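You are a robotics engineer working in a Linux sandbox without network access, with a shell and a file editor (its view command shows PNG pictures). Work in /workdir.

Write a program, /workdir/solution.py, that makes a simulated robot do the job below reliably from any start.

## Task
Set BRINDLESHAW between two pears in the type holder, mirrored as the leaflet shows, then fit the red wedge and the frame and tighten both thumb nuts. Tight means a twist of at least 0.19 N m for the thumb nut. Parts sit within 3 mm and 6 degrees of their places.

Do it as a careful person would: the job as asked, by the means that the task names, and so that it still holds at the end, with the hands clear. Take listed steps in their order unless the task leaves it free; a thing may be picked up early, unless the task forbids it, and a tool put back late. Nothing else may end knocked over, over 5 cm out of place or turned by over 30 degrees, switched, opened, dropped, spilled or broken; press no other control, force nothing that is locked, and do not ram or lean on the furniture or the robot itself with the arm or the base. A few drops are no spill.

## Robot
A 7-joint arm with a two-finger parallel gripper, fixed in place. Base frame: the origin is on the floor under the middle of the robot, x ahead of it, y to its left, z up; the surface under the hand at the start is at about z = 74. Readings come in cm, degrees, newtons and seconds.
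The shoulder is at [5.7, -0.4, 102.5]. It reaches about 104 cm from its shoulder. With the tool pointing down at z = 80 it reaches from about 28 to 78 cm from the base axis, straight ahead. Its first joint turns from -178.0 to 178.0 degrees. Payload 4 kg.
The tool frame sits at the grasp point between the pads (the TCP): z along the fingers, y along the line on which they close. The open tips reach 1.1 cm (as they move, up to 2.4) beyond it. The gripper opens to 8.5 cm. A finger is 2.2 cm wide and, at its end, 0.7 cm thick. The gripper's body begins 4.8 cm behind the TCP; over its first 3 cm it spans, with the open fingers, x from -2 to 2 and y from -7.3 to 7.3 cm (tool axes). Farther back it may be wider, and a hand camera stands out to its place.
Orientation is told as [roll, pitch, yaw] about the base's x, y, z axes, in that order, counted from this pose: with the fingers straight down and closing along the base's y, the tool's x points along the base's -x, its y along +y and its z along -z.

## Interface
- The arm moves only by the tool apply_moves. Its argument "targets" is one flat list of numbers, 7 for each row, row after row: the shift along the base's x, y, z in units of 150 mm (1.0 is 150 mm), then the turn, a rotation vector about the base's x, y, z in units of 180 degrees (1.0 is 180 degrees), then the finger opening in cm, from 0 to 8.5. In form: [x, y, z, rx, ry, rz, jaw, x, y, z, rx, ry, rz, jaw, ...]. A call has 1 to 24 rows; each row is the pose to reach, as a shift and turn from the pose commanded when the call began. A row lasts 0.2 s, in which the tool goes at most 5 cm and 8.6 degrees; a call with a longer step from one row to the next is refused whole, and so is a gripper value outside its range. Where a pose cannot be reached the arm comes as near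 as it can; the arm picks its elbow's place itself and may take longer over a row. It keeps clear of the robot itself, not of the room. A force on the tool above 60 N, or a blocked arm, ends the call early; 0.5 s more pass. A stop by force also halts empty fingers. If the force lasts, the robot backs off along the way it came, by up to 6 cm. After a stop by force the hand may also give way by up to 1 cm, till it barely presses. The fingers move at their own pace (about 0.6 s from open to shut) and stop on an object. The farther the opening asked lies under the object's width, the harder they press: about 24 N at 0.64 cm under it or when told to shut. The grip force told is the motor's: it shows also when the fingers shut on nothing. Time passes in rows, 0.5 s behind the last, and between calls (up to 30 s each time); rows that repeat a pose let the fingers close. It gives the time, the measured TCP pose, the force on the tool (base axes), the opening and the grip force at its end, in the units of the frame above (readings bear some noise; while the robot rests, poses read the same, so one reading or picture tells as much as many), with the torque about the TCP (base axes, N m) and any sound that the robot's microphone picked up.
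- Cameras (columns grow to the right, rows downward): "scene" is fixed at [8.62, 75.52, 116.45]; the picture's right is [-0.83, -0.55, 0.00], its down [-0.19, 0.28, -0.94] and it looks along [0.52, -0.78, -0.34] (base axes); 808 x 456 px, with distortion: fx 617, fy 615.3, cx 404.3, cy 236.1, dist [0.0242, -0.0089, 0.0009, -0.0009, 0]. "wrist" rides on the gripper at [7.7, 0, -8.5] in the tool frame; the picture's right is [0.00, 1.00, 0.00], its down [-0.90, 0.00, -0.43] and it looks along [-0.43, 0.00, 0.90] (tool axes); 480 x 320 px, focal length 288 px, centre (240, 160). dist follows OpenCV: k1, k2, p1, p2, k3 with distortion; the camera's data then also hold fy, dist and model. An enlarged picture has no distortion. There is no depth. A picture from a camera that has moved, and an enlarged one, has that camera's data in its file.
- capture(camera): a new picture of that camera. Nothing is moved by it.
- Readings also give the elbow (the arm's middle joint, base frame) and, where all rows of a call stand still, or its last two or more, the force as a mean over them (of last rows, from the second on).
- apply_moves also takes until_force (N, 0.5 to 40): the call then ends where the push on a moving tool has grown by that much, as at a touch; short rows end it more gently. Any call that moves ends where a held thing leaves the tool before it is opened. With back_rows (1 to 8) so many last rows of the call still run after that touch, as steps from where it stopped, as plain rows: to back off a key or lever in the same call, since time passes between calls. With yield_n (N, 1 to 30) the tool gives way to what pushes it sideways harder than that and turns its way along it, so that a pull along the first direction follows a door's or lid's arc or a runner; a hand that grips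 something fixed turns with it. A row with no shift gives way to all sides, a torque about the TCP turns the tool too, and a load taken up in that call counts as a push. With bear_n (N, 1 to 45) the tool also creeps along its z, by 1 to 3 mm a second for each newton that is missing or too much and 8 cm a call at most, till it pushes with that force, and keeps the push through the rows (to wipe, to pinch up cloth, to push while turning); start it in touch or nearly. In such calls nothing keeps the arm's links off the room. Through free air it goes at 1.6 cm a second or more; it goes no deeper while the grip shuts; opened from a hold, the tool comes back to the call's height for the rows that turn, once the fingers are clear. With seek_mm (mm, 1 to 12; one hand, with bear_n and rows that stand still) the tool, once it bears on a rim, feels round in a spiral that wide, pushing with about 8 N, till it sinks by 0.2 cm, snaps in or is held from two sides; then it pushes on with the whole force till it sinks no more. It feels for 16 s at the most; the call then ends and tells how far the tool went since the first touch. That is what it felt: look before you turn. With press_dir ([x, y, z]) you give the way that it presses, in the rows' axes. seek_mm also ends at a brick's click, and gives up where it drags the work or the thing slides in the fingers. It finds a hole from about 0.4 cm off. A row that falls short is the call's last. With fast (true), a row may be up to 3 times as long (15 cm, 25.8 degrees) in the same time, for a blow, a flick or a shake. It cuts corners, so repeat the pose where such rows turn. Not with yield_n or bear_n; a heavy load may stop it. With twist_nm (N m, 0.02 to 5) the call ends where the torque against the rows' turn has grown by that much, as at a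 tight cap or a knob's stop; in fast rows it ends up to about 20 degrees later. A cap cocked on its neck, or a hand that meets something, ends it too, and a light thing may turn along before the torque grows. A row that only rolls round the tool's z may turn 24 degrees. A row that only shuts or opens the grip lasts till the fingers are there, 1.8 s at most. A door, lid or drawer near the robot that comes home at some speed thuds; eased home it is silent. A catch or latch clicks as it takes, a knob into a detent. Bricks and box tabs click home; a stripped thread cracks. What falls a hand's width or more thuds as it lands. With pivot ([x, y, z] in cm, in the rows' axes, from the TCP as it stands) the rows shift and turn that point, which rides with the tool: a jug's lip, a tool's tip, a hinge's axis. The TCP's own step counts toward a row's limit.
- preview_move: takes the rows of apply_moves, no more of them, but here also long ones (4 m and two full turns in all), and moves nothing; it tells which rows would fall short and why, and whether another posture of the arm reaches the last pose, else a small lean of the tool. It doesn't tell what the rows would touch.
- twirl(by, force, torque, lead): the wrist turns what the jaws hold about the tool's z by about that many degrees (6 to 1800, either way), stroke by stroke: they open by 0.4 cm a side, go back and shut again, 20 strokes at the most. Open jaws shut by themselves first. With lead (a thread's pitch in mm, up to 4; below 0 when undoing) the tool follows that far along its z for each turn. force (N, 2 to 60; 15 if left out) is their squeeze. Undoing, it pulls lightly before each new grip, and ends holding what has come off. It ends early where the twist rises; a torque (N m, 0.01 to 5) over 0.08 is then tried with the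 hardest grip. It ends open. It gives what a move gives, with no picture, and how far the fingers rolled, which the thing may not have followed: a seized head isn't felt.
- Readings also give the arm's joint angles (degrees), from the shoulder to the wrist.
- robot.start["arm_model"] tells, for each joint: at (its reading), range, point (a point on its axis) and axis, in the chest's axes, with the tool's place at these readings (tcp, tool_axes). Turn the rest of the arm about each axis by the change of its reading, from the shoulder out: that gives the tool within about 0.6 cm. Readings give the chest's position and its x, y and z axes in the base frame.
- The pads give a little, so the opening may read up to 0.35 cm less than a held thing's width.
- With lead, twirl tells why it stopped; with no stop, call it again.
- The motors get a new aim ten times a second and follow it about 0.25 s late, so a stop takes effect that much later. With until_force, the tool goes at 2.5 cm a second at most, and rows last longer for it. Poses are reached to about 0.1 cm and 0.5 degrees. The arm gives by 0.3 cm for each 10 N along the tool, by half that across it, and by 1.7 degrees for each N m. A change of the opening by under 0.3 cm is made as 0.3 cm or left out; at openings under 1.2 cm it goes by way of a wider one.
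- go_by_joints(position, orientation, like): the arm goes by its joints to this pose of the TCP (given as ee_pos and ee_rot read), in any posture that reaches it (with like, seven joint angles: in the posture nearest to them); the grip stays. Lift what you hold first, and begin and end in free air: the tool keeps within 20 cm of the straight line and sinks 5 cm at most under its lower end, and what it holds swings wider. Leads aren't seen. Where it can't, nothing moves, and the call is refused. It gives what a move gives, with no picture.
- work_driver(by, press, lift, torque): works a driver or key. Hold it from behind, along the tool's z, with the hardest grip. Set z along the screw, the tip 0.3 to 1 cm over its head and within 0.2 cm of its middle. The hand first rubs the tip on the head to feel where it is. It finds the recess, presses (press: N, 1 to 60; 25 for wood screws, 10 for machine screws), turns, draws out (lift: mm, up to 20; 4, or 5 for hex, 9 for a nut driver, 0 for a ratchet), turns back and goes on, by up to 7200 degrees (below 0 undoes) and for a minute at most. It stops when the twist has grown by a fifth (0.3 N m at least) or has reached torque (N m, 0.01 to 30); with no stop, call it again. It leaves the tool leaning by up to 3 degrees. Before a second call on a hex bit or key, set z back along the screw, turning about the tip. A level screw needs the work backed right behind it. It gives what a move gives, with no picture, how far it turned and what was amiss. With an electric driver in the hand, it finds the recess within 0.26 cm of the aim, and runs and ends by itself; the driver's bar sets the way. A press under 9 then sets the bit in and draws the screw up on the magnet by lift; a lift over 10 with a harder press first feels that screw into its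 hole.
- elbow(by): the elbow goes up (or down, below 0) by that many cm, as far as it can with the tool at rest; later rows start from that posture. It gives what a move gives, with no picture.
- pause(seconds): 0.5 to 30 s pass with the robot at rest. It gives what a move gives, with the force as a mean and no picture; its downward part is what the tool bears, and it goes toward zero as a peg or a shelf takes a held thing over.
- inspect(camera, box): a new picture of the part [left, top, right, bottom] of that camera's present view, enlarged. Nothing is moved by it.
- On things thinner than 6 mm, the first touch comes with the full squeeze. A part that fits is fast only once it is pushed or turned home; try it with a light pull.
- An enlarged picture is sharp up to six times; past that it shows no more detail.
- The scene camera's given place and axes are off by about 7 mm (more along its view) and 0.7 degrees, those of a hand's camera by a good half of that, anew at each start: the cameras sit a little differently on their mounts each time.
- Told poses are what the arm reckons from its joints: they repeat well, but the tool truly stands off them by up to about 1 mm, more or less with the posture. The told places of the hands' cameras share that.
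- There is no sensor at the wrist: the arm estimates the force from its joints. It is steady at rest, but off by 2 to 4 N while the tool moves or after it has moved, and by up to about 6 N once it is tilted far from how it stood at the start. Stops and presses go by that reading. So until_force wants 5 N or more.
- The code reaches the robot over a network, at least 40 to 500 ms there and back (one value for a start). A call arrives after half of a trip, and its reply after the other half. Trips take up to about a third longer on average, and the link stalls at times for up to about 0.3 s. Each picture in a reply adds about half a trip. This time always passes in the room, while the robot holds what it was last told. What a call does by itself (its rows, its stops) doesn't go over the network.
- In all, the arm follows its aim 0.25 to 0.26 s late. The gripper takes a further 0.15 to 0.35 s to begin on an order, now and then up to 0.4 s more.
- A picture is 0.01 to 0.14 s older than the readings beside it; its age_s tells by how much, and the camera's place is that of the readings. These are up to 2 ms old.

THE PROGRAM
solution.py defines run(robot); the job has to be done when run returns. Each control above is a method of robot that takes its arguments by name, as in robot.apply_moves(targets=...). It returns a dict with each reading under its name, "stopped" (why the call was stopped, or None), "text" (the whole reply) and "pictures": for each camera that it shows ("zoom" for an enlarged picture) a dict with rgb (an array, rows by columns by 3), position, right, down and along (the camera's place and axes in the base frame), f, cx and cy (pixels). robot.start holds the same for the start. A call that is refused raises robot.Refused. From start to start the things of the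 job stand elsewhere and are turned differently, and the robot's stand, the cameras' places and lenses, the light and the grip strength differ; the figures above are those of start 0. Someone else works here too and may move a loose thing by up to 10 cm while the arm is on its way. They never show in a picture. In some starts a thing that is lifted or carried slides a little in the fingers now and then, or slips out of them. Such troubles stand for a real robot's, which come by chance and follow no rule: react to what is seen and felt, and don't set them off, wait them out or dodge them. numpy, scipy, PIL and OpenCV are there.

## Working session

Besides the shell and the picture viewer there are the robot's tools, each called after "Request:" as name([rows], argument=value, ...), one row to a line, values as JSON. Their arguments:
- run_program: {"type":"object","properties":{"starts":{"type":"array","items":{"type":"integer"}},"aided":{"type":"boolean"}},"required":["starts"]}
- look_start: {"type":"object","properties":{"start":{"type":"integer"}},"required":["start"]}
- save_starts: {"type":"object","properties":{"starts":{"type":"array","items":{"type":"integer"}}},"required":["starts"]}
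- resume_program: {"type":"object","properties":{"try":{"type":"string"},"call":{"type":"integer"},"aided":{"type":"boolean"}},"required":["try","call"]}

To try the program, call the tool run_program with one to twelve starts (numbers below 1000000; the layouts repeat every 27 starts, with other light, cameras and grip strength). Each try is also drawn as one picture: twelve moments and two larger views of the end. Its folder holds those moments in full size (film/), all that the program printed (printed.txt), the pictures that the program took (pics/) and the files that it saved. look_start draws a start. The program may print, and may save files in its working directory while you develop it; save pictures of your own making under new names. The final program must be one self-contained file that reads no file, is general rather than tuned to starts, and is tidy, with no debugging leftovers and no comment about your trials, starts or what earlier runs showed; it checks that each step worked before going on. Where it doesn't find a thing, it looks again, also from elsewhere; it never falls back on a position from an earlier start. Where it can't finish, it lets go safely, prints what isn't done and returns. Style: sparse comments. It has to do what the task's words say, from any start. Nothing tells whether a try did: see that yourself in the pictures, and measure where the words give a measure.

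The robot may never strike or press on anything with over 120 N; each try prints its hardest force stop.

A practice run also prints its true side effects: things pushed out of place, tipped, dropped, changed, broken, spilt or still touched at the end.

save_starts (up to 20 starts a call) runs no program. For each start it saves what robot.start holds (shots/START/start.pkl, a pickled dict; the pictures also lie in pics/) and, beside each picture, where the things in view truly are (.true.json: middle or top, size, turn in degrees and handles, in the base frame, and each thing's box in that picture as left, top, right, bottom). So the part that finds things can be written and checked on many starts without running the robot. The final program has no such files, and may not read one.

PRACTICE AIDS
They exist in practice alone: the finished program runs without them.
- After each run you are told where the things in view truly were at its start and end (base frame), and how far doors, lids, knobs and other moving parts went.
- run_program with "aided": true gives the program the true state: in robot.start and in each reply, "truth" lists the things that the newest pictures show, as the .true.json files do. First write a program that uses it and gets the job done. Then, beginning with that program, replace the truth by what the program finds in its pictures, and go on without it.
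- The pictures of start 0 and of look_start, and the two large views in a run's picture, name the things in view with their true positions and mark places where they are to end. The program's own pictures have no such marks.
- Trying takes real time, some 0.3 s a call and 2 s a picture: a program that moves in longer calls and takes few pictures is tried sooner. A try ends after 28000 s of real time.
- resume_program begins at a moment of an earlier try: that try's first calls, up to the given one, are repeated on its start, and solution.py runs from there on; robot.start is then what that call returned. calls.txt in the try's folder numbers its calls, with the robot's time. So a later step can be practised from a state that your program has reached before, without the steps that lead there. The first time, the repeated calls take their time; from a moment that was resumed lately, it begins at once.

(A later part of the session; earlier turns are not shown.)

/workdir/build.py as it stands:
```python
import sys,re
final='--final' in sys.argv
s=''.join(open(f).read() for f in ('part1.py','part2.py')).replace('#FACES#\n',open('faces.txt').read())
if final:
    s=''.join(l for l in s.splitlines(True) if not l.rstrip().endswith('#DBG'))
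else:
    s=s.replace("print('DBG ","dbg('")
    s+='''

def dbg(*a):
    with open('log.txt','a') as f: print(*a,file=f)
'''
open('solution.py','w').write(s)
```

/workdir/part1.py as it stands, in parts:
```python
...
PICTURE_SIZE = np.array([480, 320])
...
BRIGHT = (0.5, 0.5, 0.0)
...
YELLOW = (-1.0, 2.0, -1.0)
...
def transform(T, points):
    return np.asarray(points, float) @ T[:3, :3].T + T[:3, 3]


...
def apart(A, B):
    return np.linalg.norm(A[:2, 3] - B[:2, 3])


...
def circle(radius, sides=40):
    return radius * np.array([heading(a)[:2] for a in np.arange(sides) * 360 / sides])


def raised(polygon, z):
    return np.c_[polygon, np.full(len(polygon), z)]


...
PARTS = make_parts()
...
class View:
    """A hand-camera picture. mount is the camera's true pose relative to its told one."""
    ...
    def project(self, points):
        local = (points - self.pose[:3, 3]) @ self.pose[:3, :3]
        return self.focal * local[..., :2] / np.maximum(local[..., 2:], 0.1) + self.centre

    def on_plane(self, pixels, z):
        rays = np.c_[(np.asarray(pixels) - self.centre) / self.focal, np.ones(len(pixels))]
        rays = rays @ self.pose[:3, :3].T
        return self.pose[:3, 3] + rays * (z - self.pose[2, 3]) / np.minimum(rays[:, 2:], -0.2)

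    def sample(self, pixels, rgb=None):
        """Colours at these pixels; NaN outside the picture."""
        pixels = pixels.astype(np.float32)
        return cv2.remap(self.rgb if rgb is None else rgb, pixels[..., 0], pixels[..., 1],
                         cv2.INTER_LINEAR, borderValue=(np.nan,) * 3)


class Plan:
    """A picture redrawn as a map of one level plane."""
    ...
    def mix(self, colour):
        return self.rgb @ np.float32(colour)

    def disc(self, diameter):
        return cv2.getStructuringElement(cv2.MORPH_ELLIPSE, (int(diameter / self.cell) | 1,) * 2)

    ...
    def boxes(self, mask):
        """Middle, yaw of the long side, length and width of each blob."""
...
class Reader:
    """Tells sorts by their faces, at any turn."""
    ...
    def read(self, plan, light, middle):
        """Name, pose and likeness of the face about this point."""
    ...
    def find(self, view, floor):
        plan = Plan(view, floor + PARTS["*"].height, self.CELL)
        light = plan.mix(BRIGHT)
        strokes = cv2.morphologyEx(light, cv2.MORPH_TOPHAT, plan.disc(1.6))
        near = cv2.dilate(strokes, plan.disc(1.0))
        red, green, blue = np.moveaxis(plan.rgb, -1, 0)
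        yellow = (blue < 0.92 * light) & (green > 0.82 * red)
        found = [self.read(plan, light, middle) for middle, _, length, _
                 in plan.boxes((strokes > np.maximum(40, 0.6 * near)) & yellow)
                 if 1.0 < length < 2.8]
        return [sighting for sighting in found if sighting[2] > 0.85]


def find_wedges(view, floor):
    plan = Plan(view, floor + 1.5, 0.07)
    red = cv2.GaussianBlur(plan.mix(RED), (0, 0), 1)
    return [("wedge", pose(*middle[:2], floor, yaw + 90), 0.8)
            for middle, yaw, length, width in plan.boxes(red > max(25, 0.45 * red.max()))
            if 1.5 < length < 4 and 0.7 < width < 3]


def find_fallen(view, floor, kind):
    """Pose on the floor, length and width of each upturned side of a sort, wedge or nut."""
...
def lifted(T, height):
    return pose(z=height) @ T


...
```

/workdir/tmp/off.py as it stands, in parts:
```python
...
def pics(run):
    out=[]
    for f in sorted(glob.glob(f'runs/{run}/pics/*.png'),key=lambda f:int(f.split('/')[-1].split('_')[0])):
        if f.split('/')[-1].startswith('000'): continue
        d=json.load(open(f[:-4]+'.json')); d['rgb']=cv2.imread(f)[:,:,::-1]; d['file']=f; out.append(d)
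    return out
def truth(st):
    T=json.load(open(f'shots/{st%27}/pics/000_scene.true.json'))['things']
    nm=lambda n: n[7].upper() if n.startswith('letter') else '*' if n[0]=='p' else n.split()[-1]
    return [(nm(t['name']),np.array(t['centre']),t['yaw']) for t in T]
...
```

```bash
cd /workdir && grep -n "^seen\|^holder" runs/036_start26/log.txt | cut -c1-700; grep -n "set I" -A150 runs/036_start26/log.txt | grep -v "bring\|crowding\|elbow" | cut -c1-240 | head -90
```

```text
6:holder [ 51.47  -9.99  76.58 -89.99  -0.     0.  ] [ 0.39 -0.27  0.05 -0.12 -0.18  0.11] [0.99 1.   1.  ] horizon [200. 200. 200. 200. 200.  89.  86.  83.  82.  79.  76.  76.  76.  78.  80.  83. 200. 200. 200. 200.]
7:seen fallen sort(52,31) A(46,30) S(55,21) B(61,23) *(54,26) O(59,28) W(52,32) H(57,34) fallen sort(61,23) fallen sort(59,29) fallen sort(60,32) D(50,19) I(48,25) I(52,31) nut(70,2) fallen sort(60,25) frame(61,-7) nut(72,-18) wedge(41,-48) M(51,-40) *(48,-16) *(48,-52) N(53,-51) fallen sort(46,-46) fallen sort(45,-41) fallen sort(51,-40) L(46,-47) T(40,-43) R(45,-41) E(52,-45)
64:set I [ 0.04  0.01  0.   -0.5  -0.    0.  ] 1.0
65-way up [2.79 1.23]
67-examine N [ 53.41 -50.77  74.43 117.99  -0.     0.  ] 0.97
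69-gripped N 2.0 39.5 [ 53.61 -51.15  77.69 117.99   0.     0.  ] [0.5, -1.6, -2.2] 296.8
70-held N [-0.   -0.07 -0.06 -0.   -0.42  0.04] 1.04 tight 0.99  306.2
71-TROUBLE N left the fingers 308.3 [ 51.61 -13.5   82.22 270.1    0.7    0.  ] [-36.5, 42.3, -31.0, 97.2, 26.7, 48.3, 84.0]
72:set I [ 0.04  0.02  0.   -0.23 -0.    0.  ] 1.0
73-not seen from above N [ 51.61 -13.5   73.98   0.    -0.     0.  ]
74-fallen [ 51.4  -13.03  73.98 180.    -0.     0.  ] 1.9600000000000002 1.54
76-fetch fallen 1.48 39.7 [ 51.41 -12.95  80.82 180.    -0.1    0.  ]
78-fallen [ 41.25 -17.63  73.98 157.38  -0.     0.  ] 2.3315388107299806 1.5507695388793947
79-resting [(243, [-1, 0, 0]), (241, [-1, 0, 0]), (127, [1, 0, 0]), (127, [1, 0, 0]), (101, [0, 0, -1]), (101, [0, 0, -1]), (-83, [-1, 0, 0]), (-85, [1, 0, 0])]
80-gripped N 1.52 26.5 [ 42.23 -18.01  76.75 157.38 -20.     0.  ] [-1.1, -0.6, -1.0] 372.8
84-fallen [ 39.87 -16.95  73.98  21.04  -0.     0.  ] 1.783765926361084 0.8037531089782716
85-resting [(-204, [0, 0, -1]), (-206, [0, 0, -1]), (-214, [0, 0, -1]), (-217, [0, 0, -1]), (-271, [0, 1, 0]), (-272, [1, 0, 0]), (-272, [0, 1, 0]), (-272, [1, 0, 0])]
86-gripped N 2.48 40.3 [ 40.28 -17.99  76.75 111.04 -20.     0.  ] [-2.2, -1.0, -1.0] 434.0
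87-TROUBLE the fingers did not close on N 434.0 [ 40.28 -17.99  76.75 111.04 -20.     0.  ] [-53.7, 49.1, -27.4, 100.9, 11.3, 50.2, -45.4]
88:set I [ 0.08 -0.03  0.   -0.08 -0.    0.  ] 1.0
90-not seen from above N [ 39.49 -15.94  75.16 111.04 -90.     0.  ]
91-candidates N None [('N', [39.9, -17.0]), ('fallen sort', [40.1, -9.9]), ('fallen sort', [52.3, -19.2]), ('fallen sort', [45.3, -41.0]), ('fallen sort', [50.9, -40.5]), ('fallen sort', [48.2, 13.3]), ('fallen sort', [46.3, -46.5]), ('fall
93-way up [2.89 1.44]
95-examine N [ 39.87 -17.    73.97 -22.96  -0.     0.  ] 0.99
97-gripped N 2.0 39.3 [ 39.47 -16.84  77.23 157.04   0.     0.  ] [-0.7, 0.5, -0.7] 486.8
98-held N [ 0.07 -0.04 -0.03  0.22  0.01  0.04] 0.92 tight 0.87  493.3
104-set N [ 0.01  0.01  0.   -0.28 -0.    0.  ] 1.0
107-examine D [ 50.14  19.18  74.38 -72.66  -0.     0.  ] 0.99
109-gripped D 2.0 39.6 [ 50.02  19.56  77.64 287.34   0.     0.  ] [-2.2, -0.2, -1.1] 524.4
110-held D [ 0.02 -0.08 -0.02  0.08 -0.29  0.05] 1.04 tight 0.99  531.0
116-set D [ 0.03  0.01  0.    0.26 -0.    0.  ] 1.0
119-examine L [  46.53  -46.62   74.49 -174.49   -0.      0.  ] 0.91
121-gripped L 2.0 39.8 [ 47.04 -46.57  77.75 185.51   0.     0.  ] [-1.2, 0.8, 1.1] 562.6
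122-held L [ 0.   -0.04 -0.1  -0.12 -0.3   0.02] 1.05 tight 1.0  569.5
128-set L [-0.02  0.01  0.   -0.24 -0.    0.  ] 1.0
131-examine E [ 52.   -45.27  74.34 -70.2   -0.     0.  ] 1.0
133-gripped E 2.0 40.0 [ 51.84 -44.84  77.6  289.8    0.     0.  ] [0.0, 0.0, 0.1] 604.4
134-held E [ 0.07 -0.09  0.06  0.27 -0.05  0.02] 1.05 tight 1.0  611.2
140-set E [-0.01  0.01  0.    0.04 -0.    0.  ] 1.0
143-way up [ 1.4  12.98]
145-examine S [ 55.49  21.15  74.41 -60.42  -0.     0.  ] 0.99
147-gripped S 2.0 39.7 [ 55.28  21.52  77.67 299.58   0.     0.  ] [0.0, -1.1, -0.6] 645.2
148-held S [ 0.03 -0.14 -0.02  0.15 -0.24  0.07] 1.05 tight 1.0  651.8
154-set S [ 0.01  0.01  0.   -0.12 -0.    0.  ] 1.0
157-examine H [ 56.93  33.78  74.38 -81.05  -0.     0.  ] 0.96
159-gripped H 2.0 40.1 [ 56.86  34.2   77.64 278.95   0.     0.  ] [-0.3, 1.0, -1.0] 681.4
160-held H [ 0.07 -0.06 -0.03  0.35 -0.45 -0.04] 1.04 tight 0.99  688.1
166-set H [-0.    0.01  0.   -0.28 -0.    0.  ] 1.0
169-examine A [  46.2    29.9    74.37 -156.45   -0.      0.  ] 1.0
171-gripped A 2.0 39.4 [ 46.52  30.04  77.62 203.55   0.     0.  ] [-0.5, 0.7, -0.7] 715.8
172-held A [-0.04 -0.01 -0.13 -0.08  0.07  0.01] 1.04 tight 0.99  722.4
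178-set A [ 0.03 -0.    0.   -0.11 -0.    0.  ] 1.0
181-examine W [ 40.13  -9.99  73.97 -14.14  -0.     0.  ] 1.0
183-gripped W 2.0 30.8 [ 40.08  -9.98  77.22 165.86   0.     0.  ] [-0.2, 0.7, -1.3] 751.7
184-held W [-0.01 -0.02  0.    0.34  0.3  -0.01] 1.05 tight 1.0  758.4
190-set W [ 0.05 -0.06  0.   -0.05 -0.    0.  ] 1.0
192-not seen from above * [ 48.08 -16.1   74.38  35.    -0.     0.  ]
194-fallen [ 51.84 -13.92  73.98 127.57  -0.     0.  ] 1.9223012733459475 1.0857781219482423
195-fallen [ 51.41 -14.2   73.98 124.7   -0.     0.  ] 1.942700538635254 1.0528357791900635
197-fetch fallen 0.0 29.2 [ 51.54 -14.43  81.04 124.5   -0.1    0.1 ]
198-TROUBLE the fingers did not close on the fallen * 791.9 [ 51.54 -14.43  81.04 124.5   -0.1    0.1 ] [-4.7, 40.0, 20.0, 98.9, -18.2, 44.5, -21.9]
199-set W [ 0.08 -0.06  0.   -0.04 -0.    0.  ] 1.0
200-not seen from above * [ 51.41 -14.2   73.98 124.7   -0.     0.  ]
201-fallen [ 51.47 -14.2   73.98 116.57  -0.     0.  ] 1.9169920730590821 1.2282832527160645
203-fetch fallen 0.6 0.1 [ 51.45 -14.23  80.97 206.3   -0.4   -0.1 ]
204-TROUBLE the fingers did not close on the fallen * 816.4 [ 51.45 -14.23  80.97 206.3   -0.4   -0.1 ] [-18.9, 39.3, -2.3, 98.3, 2.4, 42.7, 42.2]
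205-set W [ 0.09 -0.04  0.    0.02 -0.    0.  ] 0.99
206-not seen from above * [ 51.47 -14.2   73.98 116.57  -0.     0.  ]
207-fallen [ 51.4  -14.24  73.98 126.87  -0.     0.  ] 1.960000400543213 1.0780001068115235
209-fetch fallen 0.0 28.4 [ 51.58 -14.3   81.04 127.1    0.3    0.1 ]
210-TROUBLE the fingers did not close on the fallen * 838.6 [ 51.58 -14.3   81.04 127.1    0.3    0.1 ] [-6.3, 39.5, 17.2, 99.2, -15.4, 43.3, -21.9]
211-set W [ 0.11 -0.06  0.   -0.01 -0.    0.  ] 1.0
212-not seen from above * [ 51.4  -14.24  73.98 126.87  -0.     0.  ]
213-fallen [51.46 -2.22 73.98 90.   -0.    0.  ] 2.1 1.6800000000000002
214-fallen [51.44 -3.39 73.98 90.   -0.    0.  ] 2.24 1.7500000000000002
216-fetch fallen 2.0 40.0 [51.46 -3.52 79.28 89.9   0.2   0.1 ]
219-not seen from above * [ 39.99 -16.99  73.98 156.98  -0.     0.  ]
220-candidates * None [('fallen sort', [51.5, -13.9]), ('*', [39.9, -17.0]), ('fallen sort', [52.3, -19.2]), ('fallen sort', [40.1, -9.9]), ('fallen sort', [50.9, -40.5]), ('fallen sort', [45.3, -41.0]), ('fallen sort', [48.2, 13.3]), ('*',
221-not seen from above * [ 51.55 -13.86  73.98  90.    -0.     0.  ]
222-fallen [ 51.42 -14.23  73.98 124.7   -0.     0.  ] 1.942700538635254 0.9952822589874268
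224-fetch fallen 0.68 0.1 [ 51.43 -14.21  80.98 214.6   -0.4   -0.2 ]
225-TROUBLE the fingers did not close on the fallen * 902.3 [ 51.43 -14.21  80.98 214.6   -0.4   -0.2 ] [-25.0, 40.1, -11.7, 98.1, 11.2, 43.4, 42.4]
226-set W [ 0.04 -0.    0.    2.32 -0.    0.  ] 0.12
227-set A [ 0.12  0.22  0.   -0.   -0.    0.  ] 0.08
228-set H [ 0.09  0.01  0.    0.14 -0.    0.  ] 1.0
229-not seen from above A [ 51.51  -5.2   75.98 -89.99  -0.     0.  ]
230-fallen [ 51.48  -7.42  73.98 180.    -0.     0.  ] 1.7500000000000002 0.7000000000000001
231-candidates A None [('fallen sort', [40.1, -9.9]), ('fallen sort', [52.3, -19.2]), ('fallen sort', [48.2, 13.3]), ('fallen sort', [56.7, 16.8]), ('fallen sort', [60.9, 23.3]), ('fallen sort', [60.1, 25.3]), ('fallen sort', [59.3, 28.6]),
232-not seen from above A [ 40.11  -9.9   73.98 165.96  -0.     0.  ]
233-not seen from above A [ 52.32 -19.22  73.98  86.82  -0.     0.  ]
234-fallen [ 51.35 -13.68  73.98 123.69  -0.     0.  ] 1.992036247253418 1.0407253551483155
235-fallen [ 51.46 -14.25  73.98 121.61  -0.     0.  ] 1.9501996421813967 1.110988645553589
```

```bash
cd /workdir && cat > tmp/t2.py <<'E'
import sys; sys.path.insert(0,'tmp')
from off import *
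R=Reader()
def raw(view,floor):
    plan = Plan(view, floor + PARTS["*"].height, R.CELL)
    light = plan.mix(BRIGHT)
    strokes = cv2.morphologyEx(light, cv2.MORPH_TOPHAT, plan.disc(1.6))
    near = cv2.dilate(strokes, plan.disc(1.0))
    red, green, blue = np.moveaxis(plan.rgb, -1, 0)
    yellow = (blue < 0.92 * light) & (green > 0.82 * red)
    m=(strokes > np.maximum(40, 0.6 * near)) & yellow
    return plan,light,m
ims=[]
for run,xy in (('036_start20',(60.1,-42.8)),('036_start23',(65.7,-40.0)),('036_start26',(51.6,31.8)),('036_start26',(48.1,-16.1))):
    S=pickle.load(open(f'runs/{run}/state.pkl','rb')); table=S['holder'][2,3]-2.6
    row=[]
    for p in pics(run)[:36]:
        if p['f']<450 or p['position'][2]<115: continue
        v=View(p,S['mount'],S['tint']); px=v.project(np.array([[*xy,table+2.7]]))[0]
        if not ((px>10)&(px<[470,310])).all(): continue
        plan,light,m=raw(v,table+.4)
        near=[(R.read(plan,light,mid),l,w) for mid,_,l,w in plan.boxes(m) if np.linalg.norm(mid[:2]-xy)<1.3]
        print(run,p['file'][-12:-9],px.round(),[(r[0],round(r[2],2),round(l,1),round(w,1)) for r,l,w in near], R.read(plan,light,np.array([*xy,0]))[::2])
        c=(np.array(xy)-plan.origin)/plan.cell
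        a=cv2.getRectSubPix(np.clip(plan.rgb[:,:,::-1],0,255).astype(np.uint8),(70,70),tuple(c)); b=cv2.getRectSubPix(np.uint8(m)*255,(70,70),tuple(c))
        row+= [a,np.dstack([b]*3)]
    row=(row+[np.zeros((70,70,3),np.uint8)]*8)[:8]; ims.append(np.hstack(row))
cv2.imwrite('tmp/a.png',cv2.resize(np.vstack(ims),None,fx=2.5,fy=2.5,interpolation=cv2.INTER_CUBIC))
E
python3 tmp/t2.py
```

```text
036_start20 041 [212. 155.] [('E', 0.93, 0.7, 0.3), ('E', 0.66, 1.1, 0.3), ('I', 0.71, 1.1, 0.4)] ('E', 0.9519904255867004)
036_start23 040 [147. 124.] [('E', 0.66, 1.1, 0.3), ('E', 0.96, 0.7, 0.3), ('L', 0.7, 1.1, 0.3)] ('E', 0.9549029469490051)
036_start23 045 [438. 139.] [('E', 0.6, 1.0, 0.3), ('E', 0.92, 0.8, 0.3), ('E', 0.62, 1.1, 0.3)] ('E', 0.919494092464447)
036_start26 062 [226.  78.] [('W', 0.93, 2.0, 1.6)] ('W', 0.9402800798416138)
036_start26 068 [457. 109.] [('W', 0.92, 3.0, 2.7)] ('W', 0.9358426332473755)
036_start26 042 [ 25. 240.] [('*', 0.89, 0.1, 0.1), ('*', 0.9, 1.3, 1.1)] ('*', 0.9026933908462524)
036_start26 047 [217. 208.] [] ('*', 0.6672208905220032)
036_start26 052 [410. 233.] [('L', 0.71, 0.4, 0.1), ('L', 0.65, 0.5, 0.3)] ('L', 0.5528489351272583)
```

View /workdir/tmp/a.png

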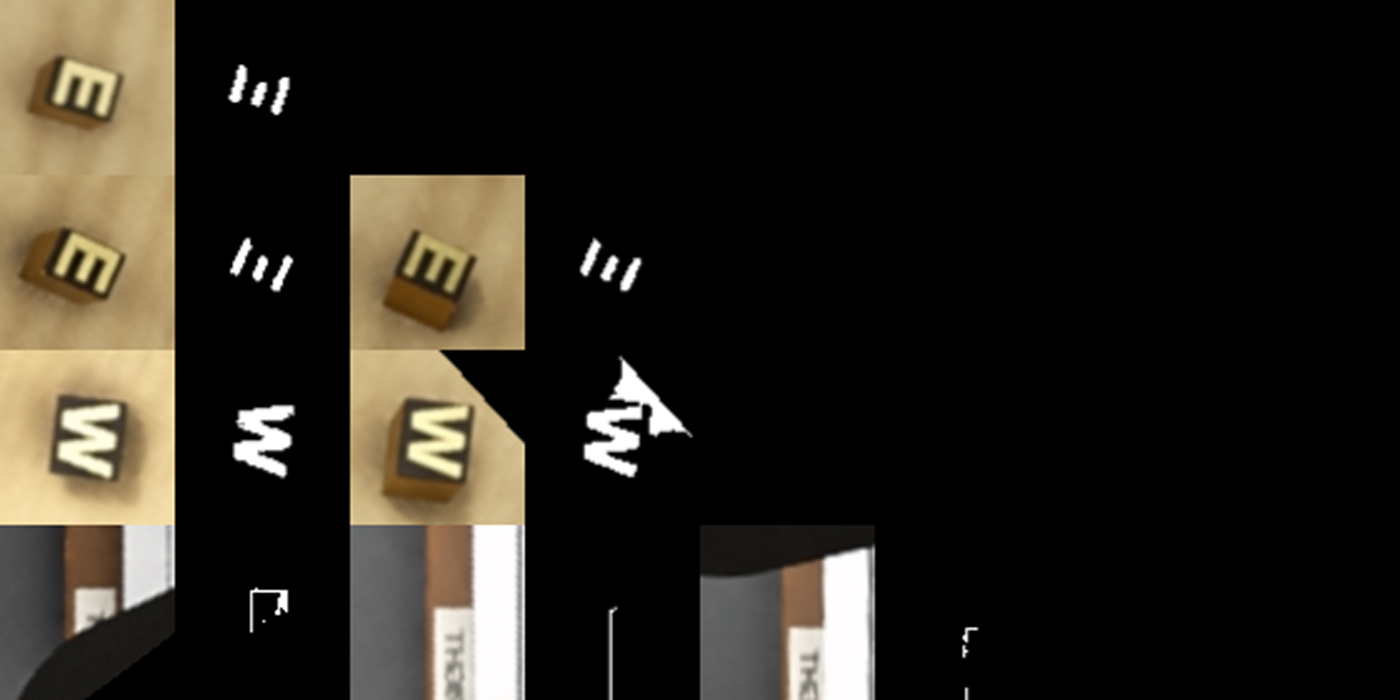

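```bash
cd /workdir && python3 - <<'E'
s=open('part1.py').read()
old=s[s.index("        found = [self.read(plan, light, middle) for middle, _, length, _"):s.index("def find_wedges")]
new='''        mask = np.uint8((strokes > np.maximum(40, 0.6 * near)) & yellow)
        blobs = plan.boxes(mask) + plan.boxes(cv2.morphologyEx(mask, cv2.MORPH_CLOSE, plan.disc(0.5)))
        middles = np.unique([middle.round(1) for middle, _, length, width in blobs
                             if 1.0 < length < 3.2 and width > 0.2], axis=0)
        readings = [self.read(plan, light, middle) for middle in middles]
        found = []
        # One stem of a wider letter may pass for an I.
        for name, T, likeness in sorted(readings, key=lambda r: 0.08 * (r[0] == "I") - r[2]):
            if likeness > 0.85 and all(apart(T, other) > 1.1 for _, other, _ in found):
                found.append((name, T, likeness))
        return found


'''
s=s.replace(old,new)
open('part1.py','w').write(s)
E
python3 build.py; cat > tmp/t3.py <<'E'
import sys,time,os; sys.path.insert(0,'tmp')
from off import *
R=Reader()
runs=[d.split('/')[1] for d in sorted(glob.glob('runs/*/state.pkl'))]
runs=[r for r in runs if int(r[:3])>=int(sys.argv[1])]
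for run in runs:
    S=pickle.load(open(f'runs/{run}/state.pkl','rb')); table=S['holder'][2,3]-2.6
    if 'tint' not in S: continue
    st=int(run.split('start')[1]); tr=[t for t in truth(st) if len(t[0])==1]
    miss=[];false=[];n=0;t0=time.time();k=0;low=1
    for f in sorted(glob.glob(f'runs/{run}/pics/0[1-7]?_zoom.png')):
        p=json.load(open(f[:-4]+'.json'))
        if abs(p['f']-576)>2 or p['position'][2]<118: continue
        p['rgb']=cv2.imread(f)[:,:,::-1]; k+=1
        v=View(p,S['mount'],S['tint']); F=R.find(v,table+.4)
        for nm,c,yaw in tr:
            px=v.project(c[None]+[0,0,1.1])[0]
            if ((px>22)&(px<[458,298])).all():
                n+=1; hit=[q for a,T,q in F if a==nm and np.linalg.norm(T[:2,3]-c[:2])<.8]
                if not hit: miss.append((nm,f[-12:-9],px.round().astype(int).tolist()))
                else: low=min(low,hit[0])
        for a,T,q in F:
            if not any(a==nm and np.linalg.norm(T[:2,3]-c[:2])<.8 for nm,c,_ in tr): false.append((a,f[-12:-9],T[:2,3].round().tolist(),round(q,2)))
    print(run,n,round(low,2),'miss',miss,'false',false,round((time.time()-t0)/max(k,1),2))
E
python3 tmp/t3.py 21
```

```text
021_start10 26 0.93 miss [('D', '061', [36, 245])] false [('M', '045', [56.0, -32.0], 0.93), ('T', '046', [45.0, -29.0], 0.97), ('M', '046', [56.0, -32.0], 0.93), ('M', '051', [56.0, -32.0], 0.93), ('T', '052', [45.0, -29.0], 0.95), ('M', '052', [56.0, -32.0], 0.94), ('O', '061', [54.0, 32.0], 0.99), ('O', '064', [54.0, 32.0], 0.97), ('O', '065', [54.0, 32.0], 0.97)] 0.09
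021_start2 29 0.93 miss [] false [('T', '041', [43.0, -33.0], 0.91), ('M', '046', [54.0, -35.0], 0.94), ('T', '047', [43.0, -33.0], 0.94), ('M', '047', [54.0, -35.0], 0.94), ('M', '050', [54.0, -35.0], 0.94), ('M', '051', [54.0, -35.0], 0.94), ('*', '055', [84.0, -20.0], 0.88), ('O', '059', [64.0, 23.0], 0.96), ('O', '065', [64.0, 23.0], 0.95)] 0.08
021_start4 23 0.93 miss [] false [('O', '045', [63.0, 37.0], 0.98), ('I', '045', [51.0, 36.0], 0.87), ('I', '049', [58.0, 34.0], 0.85), ('I', '050', [58.0, 34.0], 0.87), ('M', '060', [61.0, -33.0], 0.93), ('T', '061', [52.0, -26.0], 0.95), ('M', '066', [61.0, -33.0], 0.94), ('T', '067', [52.0, -26.0], 0.96)] 0.08
021_start5 25 0.93 miss [] false [('O', '045', [58.0, 32.0], 0.95), ('O', '049', [58.0, 32.0], 0.96), ('O', '050', [58.0, 32.0], 0.96), ('M', '060', [65.0, -30.0], 0.97), ('T', '061', [54.0, -31.0], 0.98), ('T', '066', [54.0, -31.0], 0.97), ('M', '066', [65.0, -30.0], 0.96), ('T', '067', [54.0, -31.0], 0.98)] 0.07
021_start6 24 0.9 miss [] false [('T', '040', [44.0, -47.0], 0.95), ('T', '041', [44.0, -47.0], 0.96), ('T', '044', [44.0, -47.0], 0.96), ('M', '044', [54.0, -40.0], 0.94), ('T', '045', [44.0, -47.0], 0.95), ('O', '057', [60.0, 19.0], 0.95), ('O', '058', [60.0, 19.0], 0.95), ('O', '064', [60.0, 19.0], 0.95), ('I', '064', [55.0, 12.0], 0.87)] 0.09
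021_start8 24 0.93 miss [] false [('M', '045', [56.0, -34.0], 0.95), ('M', '046', [56.0, -34.0], 0.97), ('T', '046', [46.0, -30.0], 0.95), ('M', '051', [56.0, -34.0], 0.93), ('T', '052', [46.0, -30.0], 0.95), ('M', '052', [56.0, -34.0], 0.93), ('O', '061', [52.0, 25.0], 0.98), ('O', '065', [52.0, 24.0], 0.97)] 0.08
023_start11 26 0.93 miss [('D', '066', [429, 243])] false [('T', '036', [44.0, -35.0], 0.95), ('T', '041', [44.0, -35.0], 0.95), ('M', '041', [54.0, -30.0], 0.94), ('M', '046', [54.0, -30.0], 0.94), ('O', '055', [56.0, 26.0], 0.96), ('O', '060', [56.0, 26.0], 0.95)] 0.1
023_start13 30 0.89 miss [('D', '058', [48, 176]), ('D', '069', [457, 180])] false [('M', '042', [66.0, -29.0], 0.94), ('T', '043', [55.0, -29.0], 0.96), ('M', '048', [66.0, -28.0], 0.94), ('T', '049', [55.0, -29.0], 0.97), ('O', '062', [57.0, 36.0], 0.95), ('O', '068', [57.0, 36.0], 0.94), ('O', '069', [57.0, 36.0], 0.9)] 0.08
023_start14 22 0.92 miss [] false [('T', '041', [54.0, -40.0], 0.99), ('M', '041', [66.0, -42.0], 0.92), ('M', '047', [66.0, -42.0], 0.94), ('T', '047', [54.0, -40.0], 0.9), ('T', '048', [54.0, -40.0], 0.91), ('O', '056', [70.0, 26.0], 0.94), ('O', '062', [70.0, 26.0], 0.93)] 0.07
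023_start5 25 0.93 miss [] false [('T', '040', [54.0, -31.0], 0.95), ('M', '040', [65.0, -30.0], 0.94), ('T', '041', [54.0, -31.0], 0.96), ('M', '046', [65.0, -30.0], 0.97), ('T', '047', [54.0, -32.0], 0.98), ('O', '055', [58.0, 32.0], 0.96), ('O', '056', [58.0, 32.0], 0.98), ('O', '059', [58.0, 32.0], 0.97)] 0.08
036_start15 31 0.92 miss [('D', '037', [445, 176])] false [('O', '036', [57.0, 37.0], 0.95), ('O', '040', [57.0, 37.0], 0.94), ('M', '055', [58.0, -35.0], 0.95), ('T', '056', [48.0, -29.0], 0.95), ('M', '061', [58.0, -35.0], 0.94), ('T', '062', [48.0, -29.0], 0.95)] 0.09
036_start16 28 0.9 miss [] false [('T', '035', [47.0, -47.0], 0.98), ('T', '036', [47.0, -47.0], 0.97), ('T', '041', [47.0, -47.0], 0.96), ('M', '041', [59.0, -48.0], 0.93), ('O', '053', [61.0, 14.0], 0.91), ('O', '056', [61.0, 15.0], 0.96), ('O', '057', [61.0, 15.0], 0.97)] 0.08
036_start17 30 0.93 miss [('A', '068', [451, 200])] false [('M', '035', [52.0, -47.0], 0.93), ('T', '037', [44.0, -39.0], 0.96), ('M', '041', [52.0, -47.0], 0.92), ('T', '043', [44.0, -39.0], 0.96), ('*', '043', [48.0, -16.0], 0.87), ('O', '055', [59.0, 23.0], 0.95), ('O', '056', [59.0, 23.0], 0.95), ('O', '061', [59.0, 23.0], 0.85), ('O', '062', [59.0, 23.0], 0.96)] 0.1
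036_start20 22 0.93 miss [] false [('I', '035', [54.0, -44.0], 0.93), ('T', '036', [48.0, -39.0], 0.93), ('M', '041', [59.0, -37.0], 0.95), ('T', '041', [48.0, -39.0], 0.94), ('T', '042', [48.0, -39.0], 0.94), ('M', '045', [59.0, -37.0], 0.94), ('*', '050', [85.0, -21.0], 0.85), ('O', '054', [59.0, 26.0], 0.97), ('O', '055', [59.0, 26.0], 0.97), ('O', '060', [59.0, 26.0], 0.95), ('O', '061', [59.0, 26.0], 0.95)] 0.09
036_start23 23 0.92 miss [] false [('T', '040', [53.0, -38.0], 0.96), ('M', '040', [64.0, -35.0], 0.96), ('T', '041', [53.0, -38.0], 0.96), ('M', '045', [64.0, -35.0], 0.95), ('T', '045', [53.0, -38.0], 0.92), ('T', '046', [53.0, -38.0], 0.92), ('O', '053', [59.0, 29.0], 0.97), ('O', '055', [59.0, 29.0], 0.97), ('O', '059', [59.0, 29.0], 0.97), ('O', '060', [59.0, 29.0], 0.97)] 0.09
036_start26 27 0.88 miss [('L', '041', [356, 269]), ('R', '042', [309, 77])] false [('T', '037', [39.0, -43.0], 0.96), ('M', '041', [51.0, -40.0], 0.93), ('M', '042', [51.0, -40.0], 0.94), ('T', '042', [40.0, -42.0], 0.94), ('*', '042', [48.0, -16.0], 0.9), ('O', '055', [59.0, 28.0], 0.96), ('O', '056', [59.0, 28.0], 0.96), ('I', '056', [52.0, 31.0], 0.91), ('O', '061', [59.0, 28.0], 0.94), ('O', '062', [59.0, 28.0], 0.94)] 0.08
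```

```bash
cd /workdir && python3 - <<'E'
s=open('part1.py').read()
old=s[s.index("        blobs = plan.boxes(mask) + plan.boxes("):s.index("        readings = [self.read(")]
new='''        joined = cv2.morphologyEx(mask, cv2.MORPH_CLOSE, plan.disc(0.5))
        middles = {(*middle.round(1),) for middle, _, length, width
                   in plan.boxes(mask) + plan.boxes(joined) if 1.0 < length < 3.2 and width > 0.2}
'''
s=s.replace(old,new)
s=s.replace('''        readings = [self.read(plan, light, middle) for middle in middles]
''','''        readings = [self.read(plan, light, np.array(middle)) for middle in middles]
''')
s=s.replace('''            if likeness > 0.85 and all(apart(T, other) > 1.1 for _, other, _ in found):
''','''            whole = view.shows(raised(circle(1.3, 12) + T[:2, 3], plan.z)).all()
            if likeness > 0.85 and whole and all(apart(T, other) > 1.1 for _, other, _ in found):
''')
s=s.replace('''    def on_plane(self, pixels, z):
''','''    def shows(self, points):
        pixels = self.project(points)
        return ((pixels > 0) & (pixels < PICTURE_SIZE - 1)).all(-1)

    def on_plane(self, pixels, z):
''')
open('part1.py','w').write(s)
s=open('tmp/t3.py').read()
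s=s.replace("if not any(a==nm","if a not in 'MOT' and not any(a==nm")
open('tmp/t3.py','w').write(s)
E
python3 build.py; python3 tmp/t3.py 21
```

```text
021_start10 26 0.93 miss [('D', '061', [36, 245])] false [] 0.12
021_start2 29 0.93 miss [] false [] 0.1
021_start4 23 0.93 miss [] false [] 0.09
021_start5 25 0.93 miss [] false [] 0.08
021_start6 24 0.9 miss [] false [] 0.1
021_start8 24 0.93 miss [] false [] 0.1
023_start11 26 0.93 miss [('D', '066', [429, 243])] false [] 0.11
023_start13 30 0.89 miss [('D', '058', [48, 176]), ('D', '069', [457, 180])] false [] 0.09
023_start14 22 0.92 miss [] false [] 0.09
023_start5 25 0.93 miss [] false [] 0.09
036_start15 31 0.92 miss [('D', '037', [445, 176])] false [] 0.11
036_start16 28 0.9 miss [] false [] 0.1
036_start17 30 0.93 miss [('A', '068', [451, 200])] false [('*', '043', [48.0, -16.0], 0.87)] 0.11
036_start20 22 0.93 miss [] false [] 0.1
036_start23 23 0.92 miss [] false [] 0.1
036_start26 27 0.88 miss [('L', '041', [356, 269]), ('R', '042', [309, 77])] false [('*', '042', [48.0, -16.0], 0.9)] 0.09
```

```bash
cd /workdir && cat > tmp/t4.py <<'E'
# all overhead pictures (31 cm) of runs with fallen pieces: features of each blob
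import sys,time,os; sys.path.insert(0,'tmp')
from off import *
crops=[];k=0
seen=set()
for log in sorted(glob.glob('runs/0[2-3]*/log.txt')):
    run=log.split('/')[1]
    L=[np.array(re.findall(r'-?[\d.]+(?:e-?\d+)?',l),float) for l in open(log) if l.startswith('fallen [')]
    if not L: continue
    sp=f'runs/{run}/state.pkl'
    if not os.path.exists(sp): sp=glob.glob(f'runs/023_start{run.split("start")[1]}/state.pkl')[0] if glob.glob(f'runs/023_start{run.split("start")[1]}/state.pkl') else None
    if not sp: continue
    S=pickle.load(open(sp,'rb')); table=S['holder'][2,3]-2.6
    if 'tint' not in S: continue
    for f in sorted(glob.glob(f'runs/{run}/pics/*_zoom.json')):
        p=json.load(open(f))
        if not (103<p['position'][2]<107 and 500<p['f']<580): continue
        if not any(np.linalg.norm(l[:2]-p['position'][:2])<1.5 for l in L): continue
        p['rgb']=cv2.imread(f[:-5]+'.png')[:,:,::-1]; v=View(p,S['mount'],S['tint'])
        for T,l,w in find_fallen(v,table,'sort'):
            key=(run,*(T[:2,3]/1.0).round().tolist())
            if key in seen: continue
            seen.add(key)
            T2=lifted(T,1.6)
            g=np.array([[x,y,0] for x in np.linspace(-.42,.42,9)*l for y in np.linspace(-.42,.42,9)*w])
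            c=v.sample(v.project(transform(T2,g))[None])[0]
            med=np.nanmedian(c,0); 
            px=v.project(T2[None,:3,3])[0]
            im=cv2.getRectSubPix(np.ascontiguousarray(p['rgb'][:,:,::-1]),(80,80),tuple(map(float,px))); im=cv2.resize(im,(120,120))
            im=cv2.copyMakeBorder(im,0,26,0,0,0)
            cv2.putText(im,f'{k} {l:.1f}x{w:.1f}',(1,130),0,.38,(255,255,255)); cv2.putText(im,f'{med[1]:.0f} b{med[2]/med[1]:.2f} s{np.nanstd(c[:,1])/med[1]:.2f}',(1,143),0,.38,(255,255,255))
            crops.append((run,f,k,im,T,l,w)); k+=1
print(k)
ims=[c[3] for c in crops]
pickle.dump([(c[0],c[1],c[4],c[5],c[6]) for c in crops],open('tmp/blobs.pkl','wb'))
while len(ims)%13: ims.append(np.zeros_like(ims[0]))
cv2.imwrite('tmp/a.png',np.vstack([np.hstack(ims[i:i+13]) for i in range(0,len(ims),13)]))
E
python3 tmp/t4.py
```

```text
45
```

View /workdir/tmp/a.png

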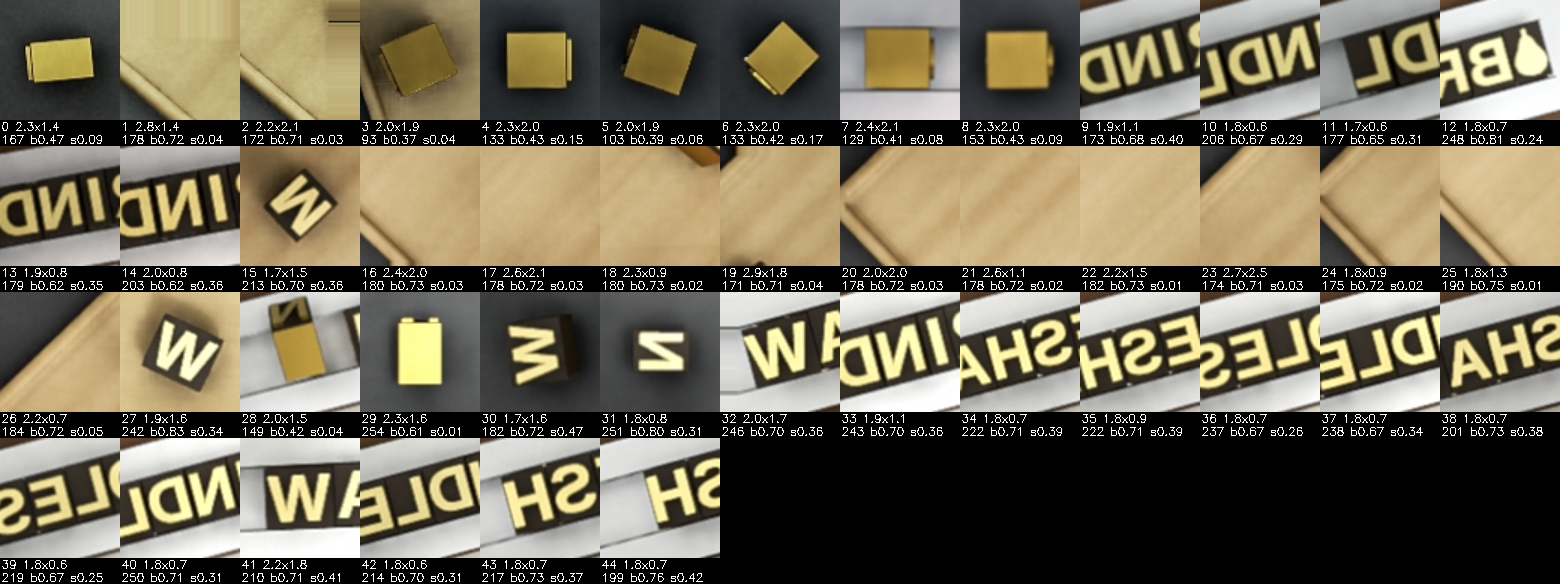

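```bash
cd /workdir && cat > tmp/t5.py <<'E'
import sys,time,os; sys.path.insert(0,'tmp')
from off import *
B=pickle.load(open('tmp/blobs.pkl','rb'))
def state(run):
    sp=f'runs/{run}/state.pkl'
    if not os.path.exists(sp): sp=f'runs/023_start{run.split("start")[1]}/state.pkl'
    return pickle.load(open(sp,'rb'))
for k,(run,f,T,l,w) in enumerate(B):
    S=state(run); p=json.load(open(f)); p['rgb']=cv2.imread(f[:-5]+'.png')[:,:,::-1]; v=View(p,S['mount'],S['tint'])
    g=np.array([[x,y,0] for x in np.linspace(-.35,.35,9)*l for y in np.linspace(-.35,.35,9)*w])
    c=v.sample(v.project(transform(lifted(T,1.6),g))[None])[0]; m=np.nanmedian(c,0)
    print(k,run[:3],m.round().astype(int),round(float(m@YELLOW/m.mean()),2),round(float(np.nanmin(c[:,1])/m[1]),2),end=' | ' if k%3<2 else '\n')
print()
# tray colour in every start
for sp in sorted(glob.glob('runs/0[23]*/state.pkl')):
    run=sp.split('/')[1]; S=pickle.load(open(sp,'rb'))
    if 'tint' not in S: continue
    tr=[t for t in truth(int(run.split('start')[1])) if len(t[0])==1]; vals=[]
    for f in sorted(glob.glob(f'runs/{run}/pics/0[3-6]?_zoom.png')):
        p=json.load(open(f[:-4]+'.json'))
        if abs(p['f']-576)>2 or p['position'][2]<118: continue
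        p['rgb']=cv2.GaussianBlur(cv2.imread(f)[:,:,::-1],(0,0),1.2); v=View(p,S['mount'],S['tint'])
        for nm,c,_ in tr:
            col=v.sample(v.project(raised(circle(2.6)+c[:2],74.4))[None])[0]; col=col[np.isfinite(col[:,0])]
            vals+=list(col@YELLOW/col.mean(1))
    print(run,np.percentile(vals,[50,90,99]).round(2),end='; ')
E
python3 tmp/t5.py
```

```text
0 023 [196 169  79] 0.42 0.92 | 1 023 [202 178 129] 0.16 0.91 | 2 023 [197 173 122] 0.16 0.93
3 023 [121  93  35] 0.36 0.93 | 4 023 [169 135  57] 0.36 0.85 | 5 023 [131 101  39] 0.35 0.91
6 023 [166 131  54] 0.36 0.91 | 7 036 [166 129  52] 0.35 0.93 | 8 036 [193 153  65] 0.35 0.96
9 036 [209 193 133] 0.25 0.12 | 10 036 [224 207 138] 0.27 0.14 | 11 036 [198 181 116] 0.29 0.16
12 036 [259 253 201] 0.19 0.16 | 13 036 [201 184 113] 0.32 0.04 | 14 036 [225 205 127] 0.31 0.05
15 036 [223 207 139] 0.27 0.08 | 16 036 [202 180 131] 0.15 0.94 | 17 036 [202 179 129] 0.16 0.93
18 036 [203 180 131] 0.15 0.96 | 19 036 [195 172 122] 0.16 0.91 | 20 036 [202 179 129] 0.15 0.95
21 036 [202 179 128] 0.16 0.95 | 22 036 [204 181 133] 0.15 0.97 | 23 036 [198 174 125] 0.16 0.95
24 036 [199 175 126] 0.16 0.97 | 25 036 [212 190 142] 0.14 0.97 | 26 036 [210 186 135] 0.15 0.92
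27 036 [251 245 202] 0.16 0.17 | 28 036 [183 148  61] 0.4 0.95 | 29 036 [256 254 153] 0.44 0.99
30 036 [240 225 163] 0.22 0.07 | 31 036 [255 252 204] 0.19 0.18 | 32 036 [250 240 172] 0.26 0.09
33 036 [255 247 178] 0.26 0.09 | 34 036 [254 244 169] 0.29 0.15 | 35 036 [251 238 161] 0.3 0.1
36 036 [254 236 159] 0.27 0.13 | 37 036 [254 236 160] 0.27 0.16 | 38 036 [244 227 157] 0.26 0.1
39 036 [238 220 149] 0.27 0.11 | 40 036 [255 250 176] 0.3 0.15 | 41 036 [247 233 164] 0.25 0.11
42 036 [234 217 148] 0.26 0.16 | 43 036 [249 234 160] 0.27 0.12 | 44 036 [254 241 168] 0.28 0.12

021_start10 [0.12 0.13 0.14]; 021_start2 [0.14 0.16 0.17]; 021_start4 [0.14 0.15 0.16]; 021_start5 [0.13 0.14 0.15]; 021_start6 [0.12 0.14 0.15]; 021_start8 [0.13 0.14 0.15]; 023_start11 [0.14 0.15 0.16]; 023_start13 [0.13 0.14 0.15]; 023_start14 [0.13 0.14 0.15]; 023_start5 [0.13 0.14 0.15]; 036_start15 [0.11 0.12 0.13]; 036_start16 [0.14 0.15 0.16]; 036_start17 [0.11 0.12 0.14]; 036_start20 [0.14 0.15 0.16]; 036_start23 [0.14 0.15 0.16]; 036_start26 [0.15 0.16 0.17]; 
```

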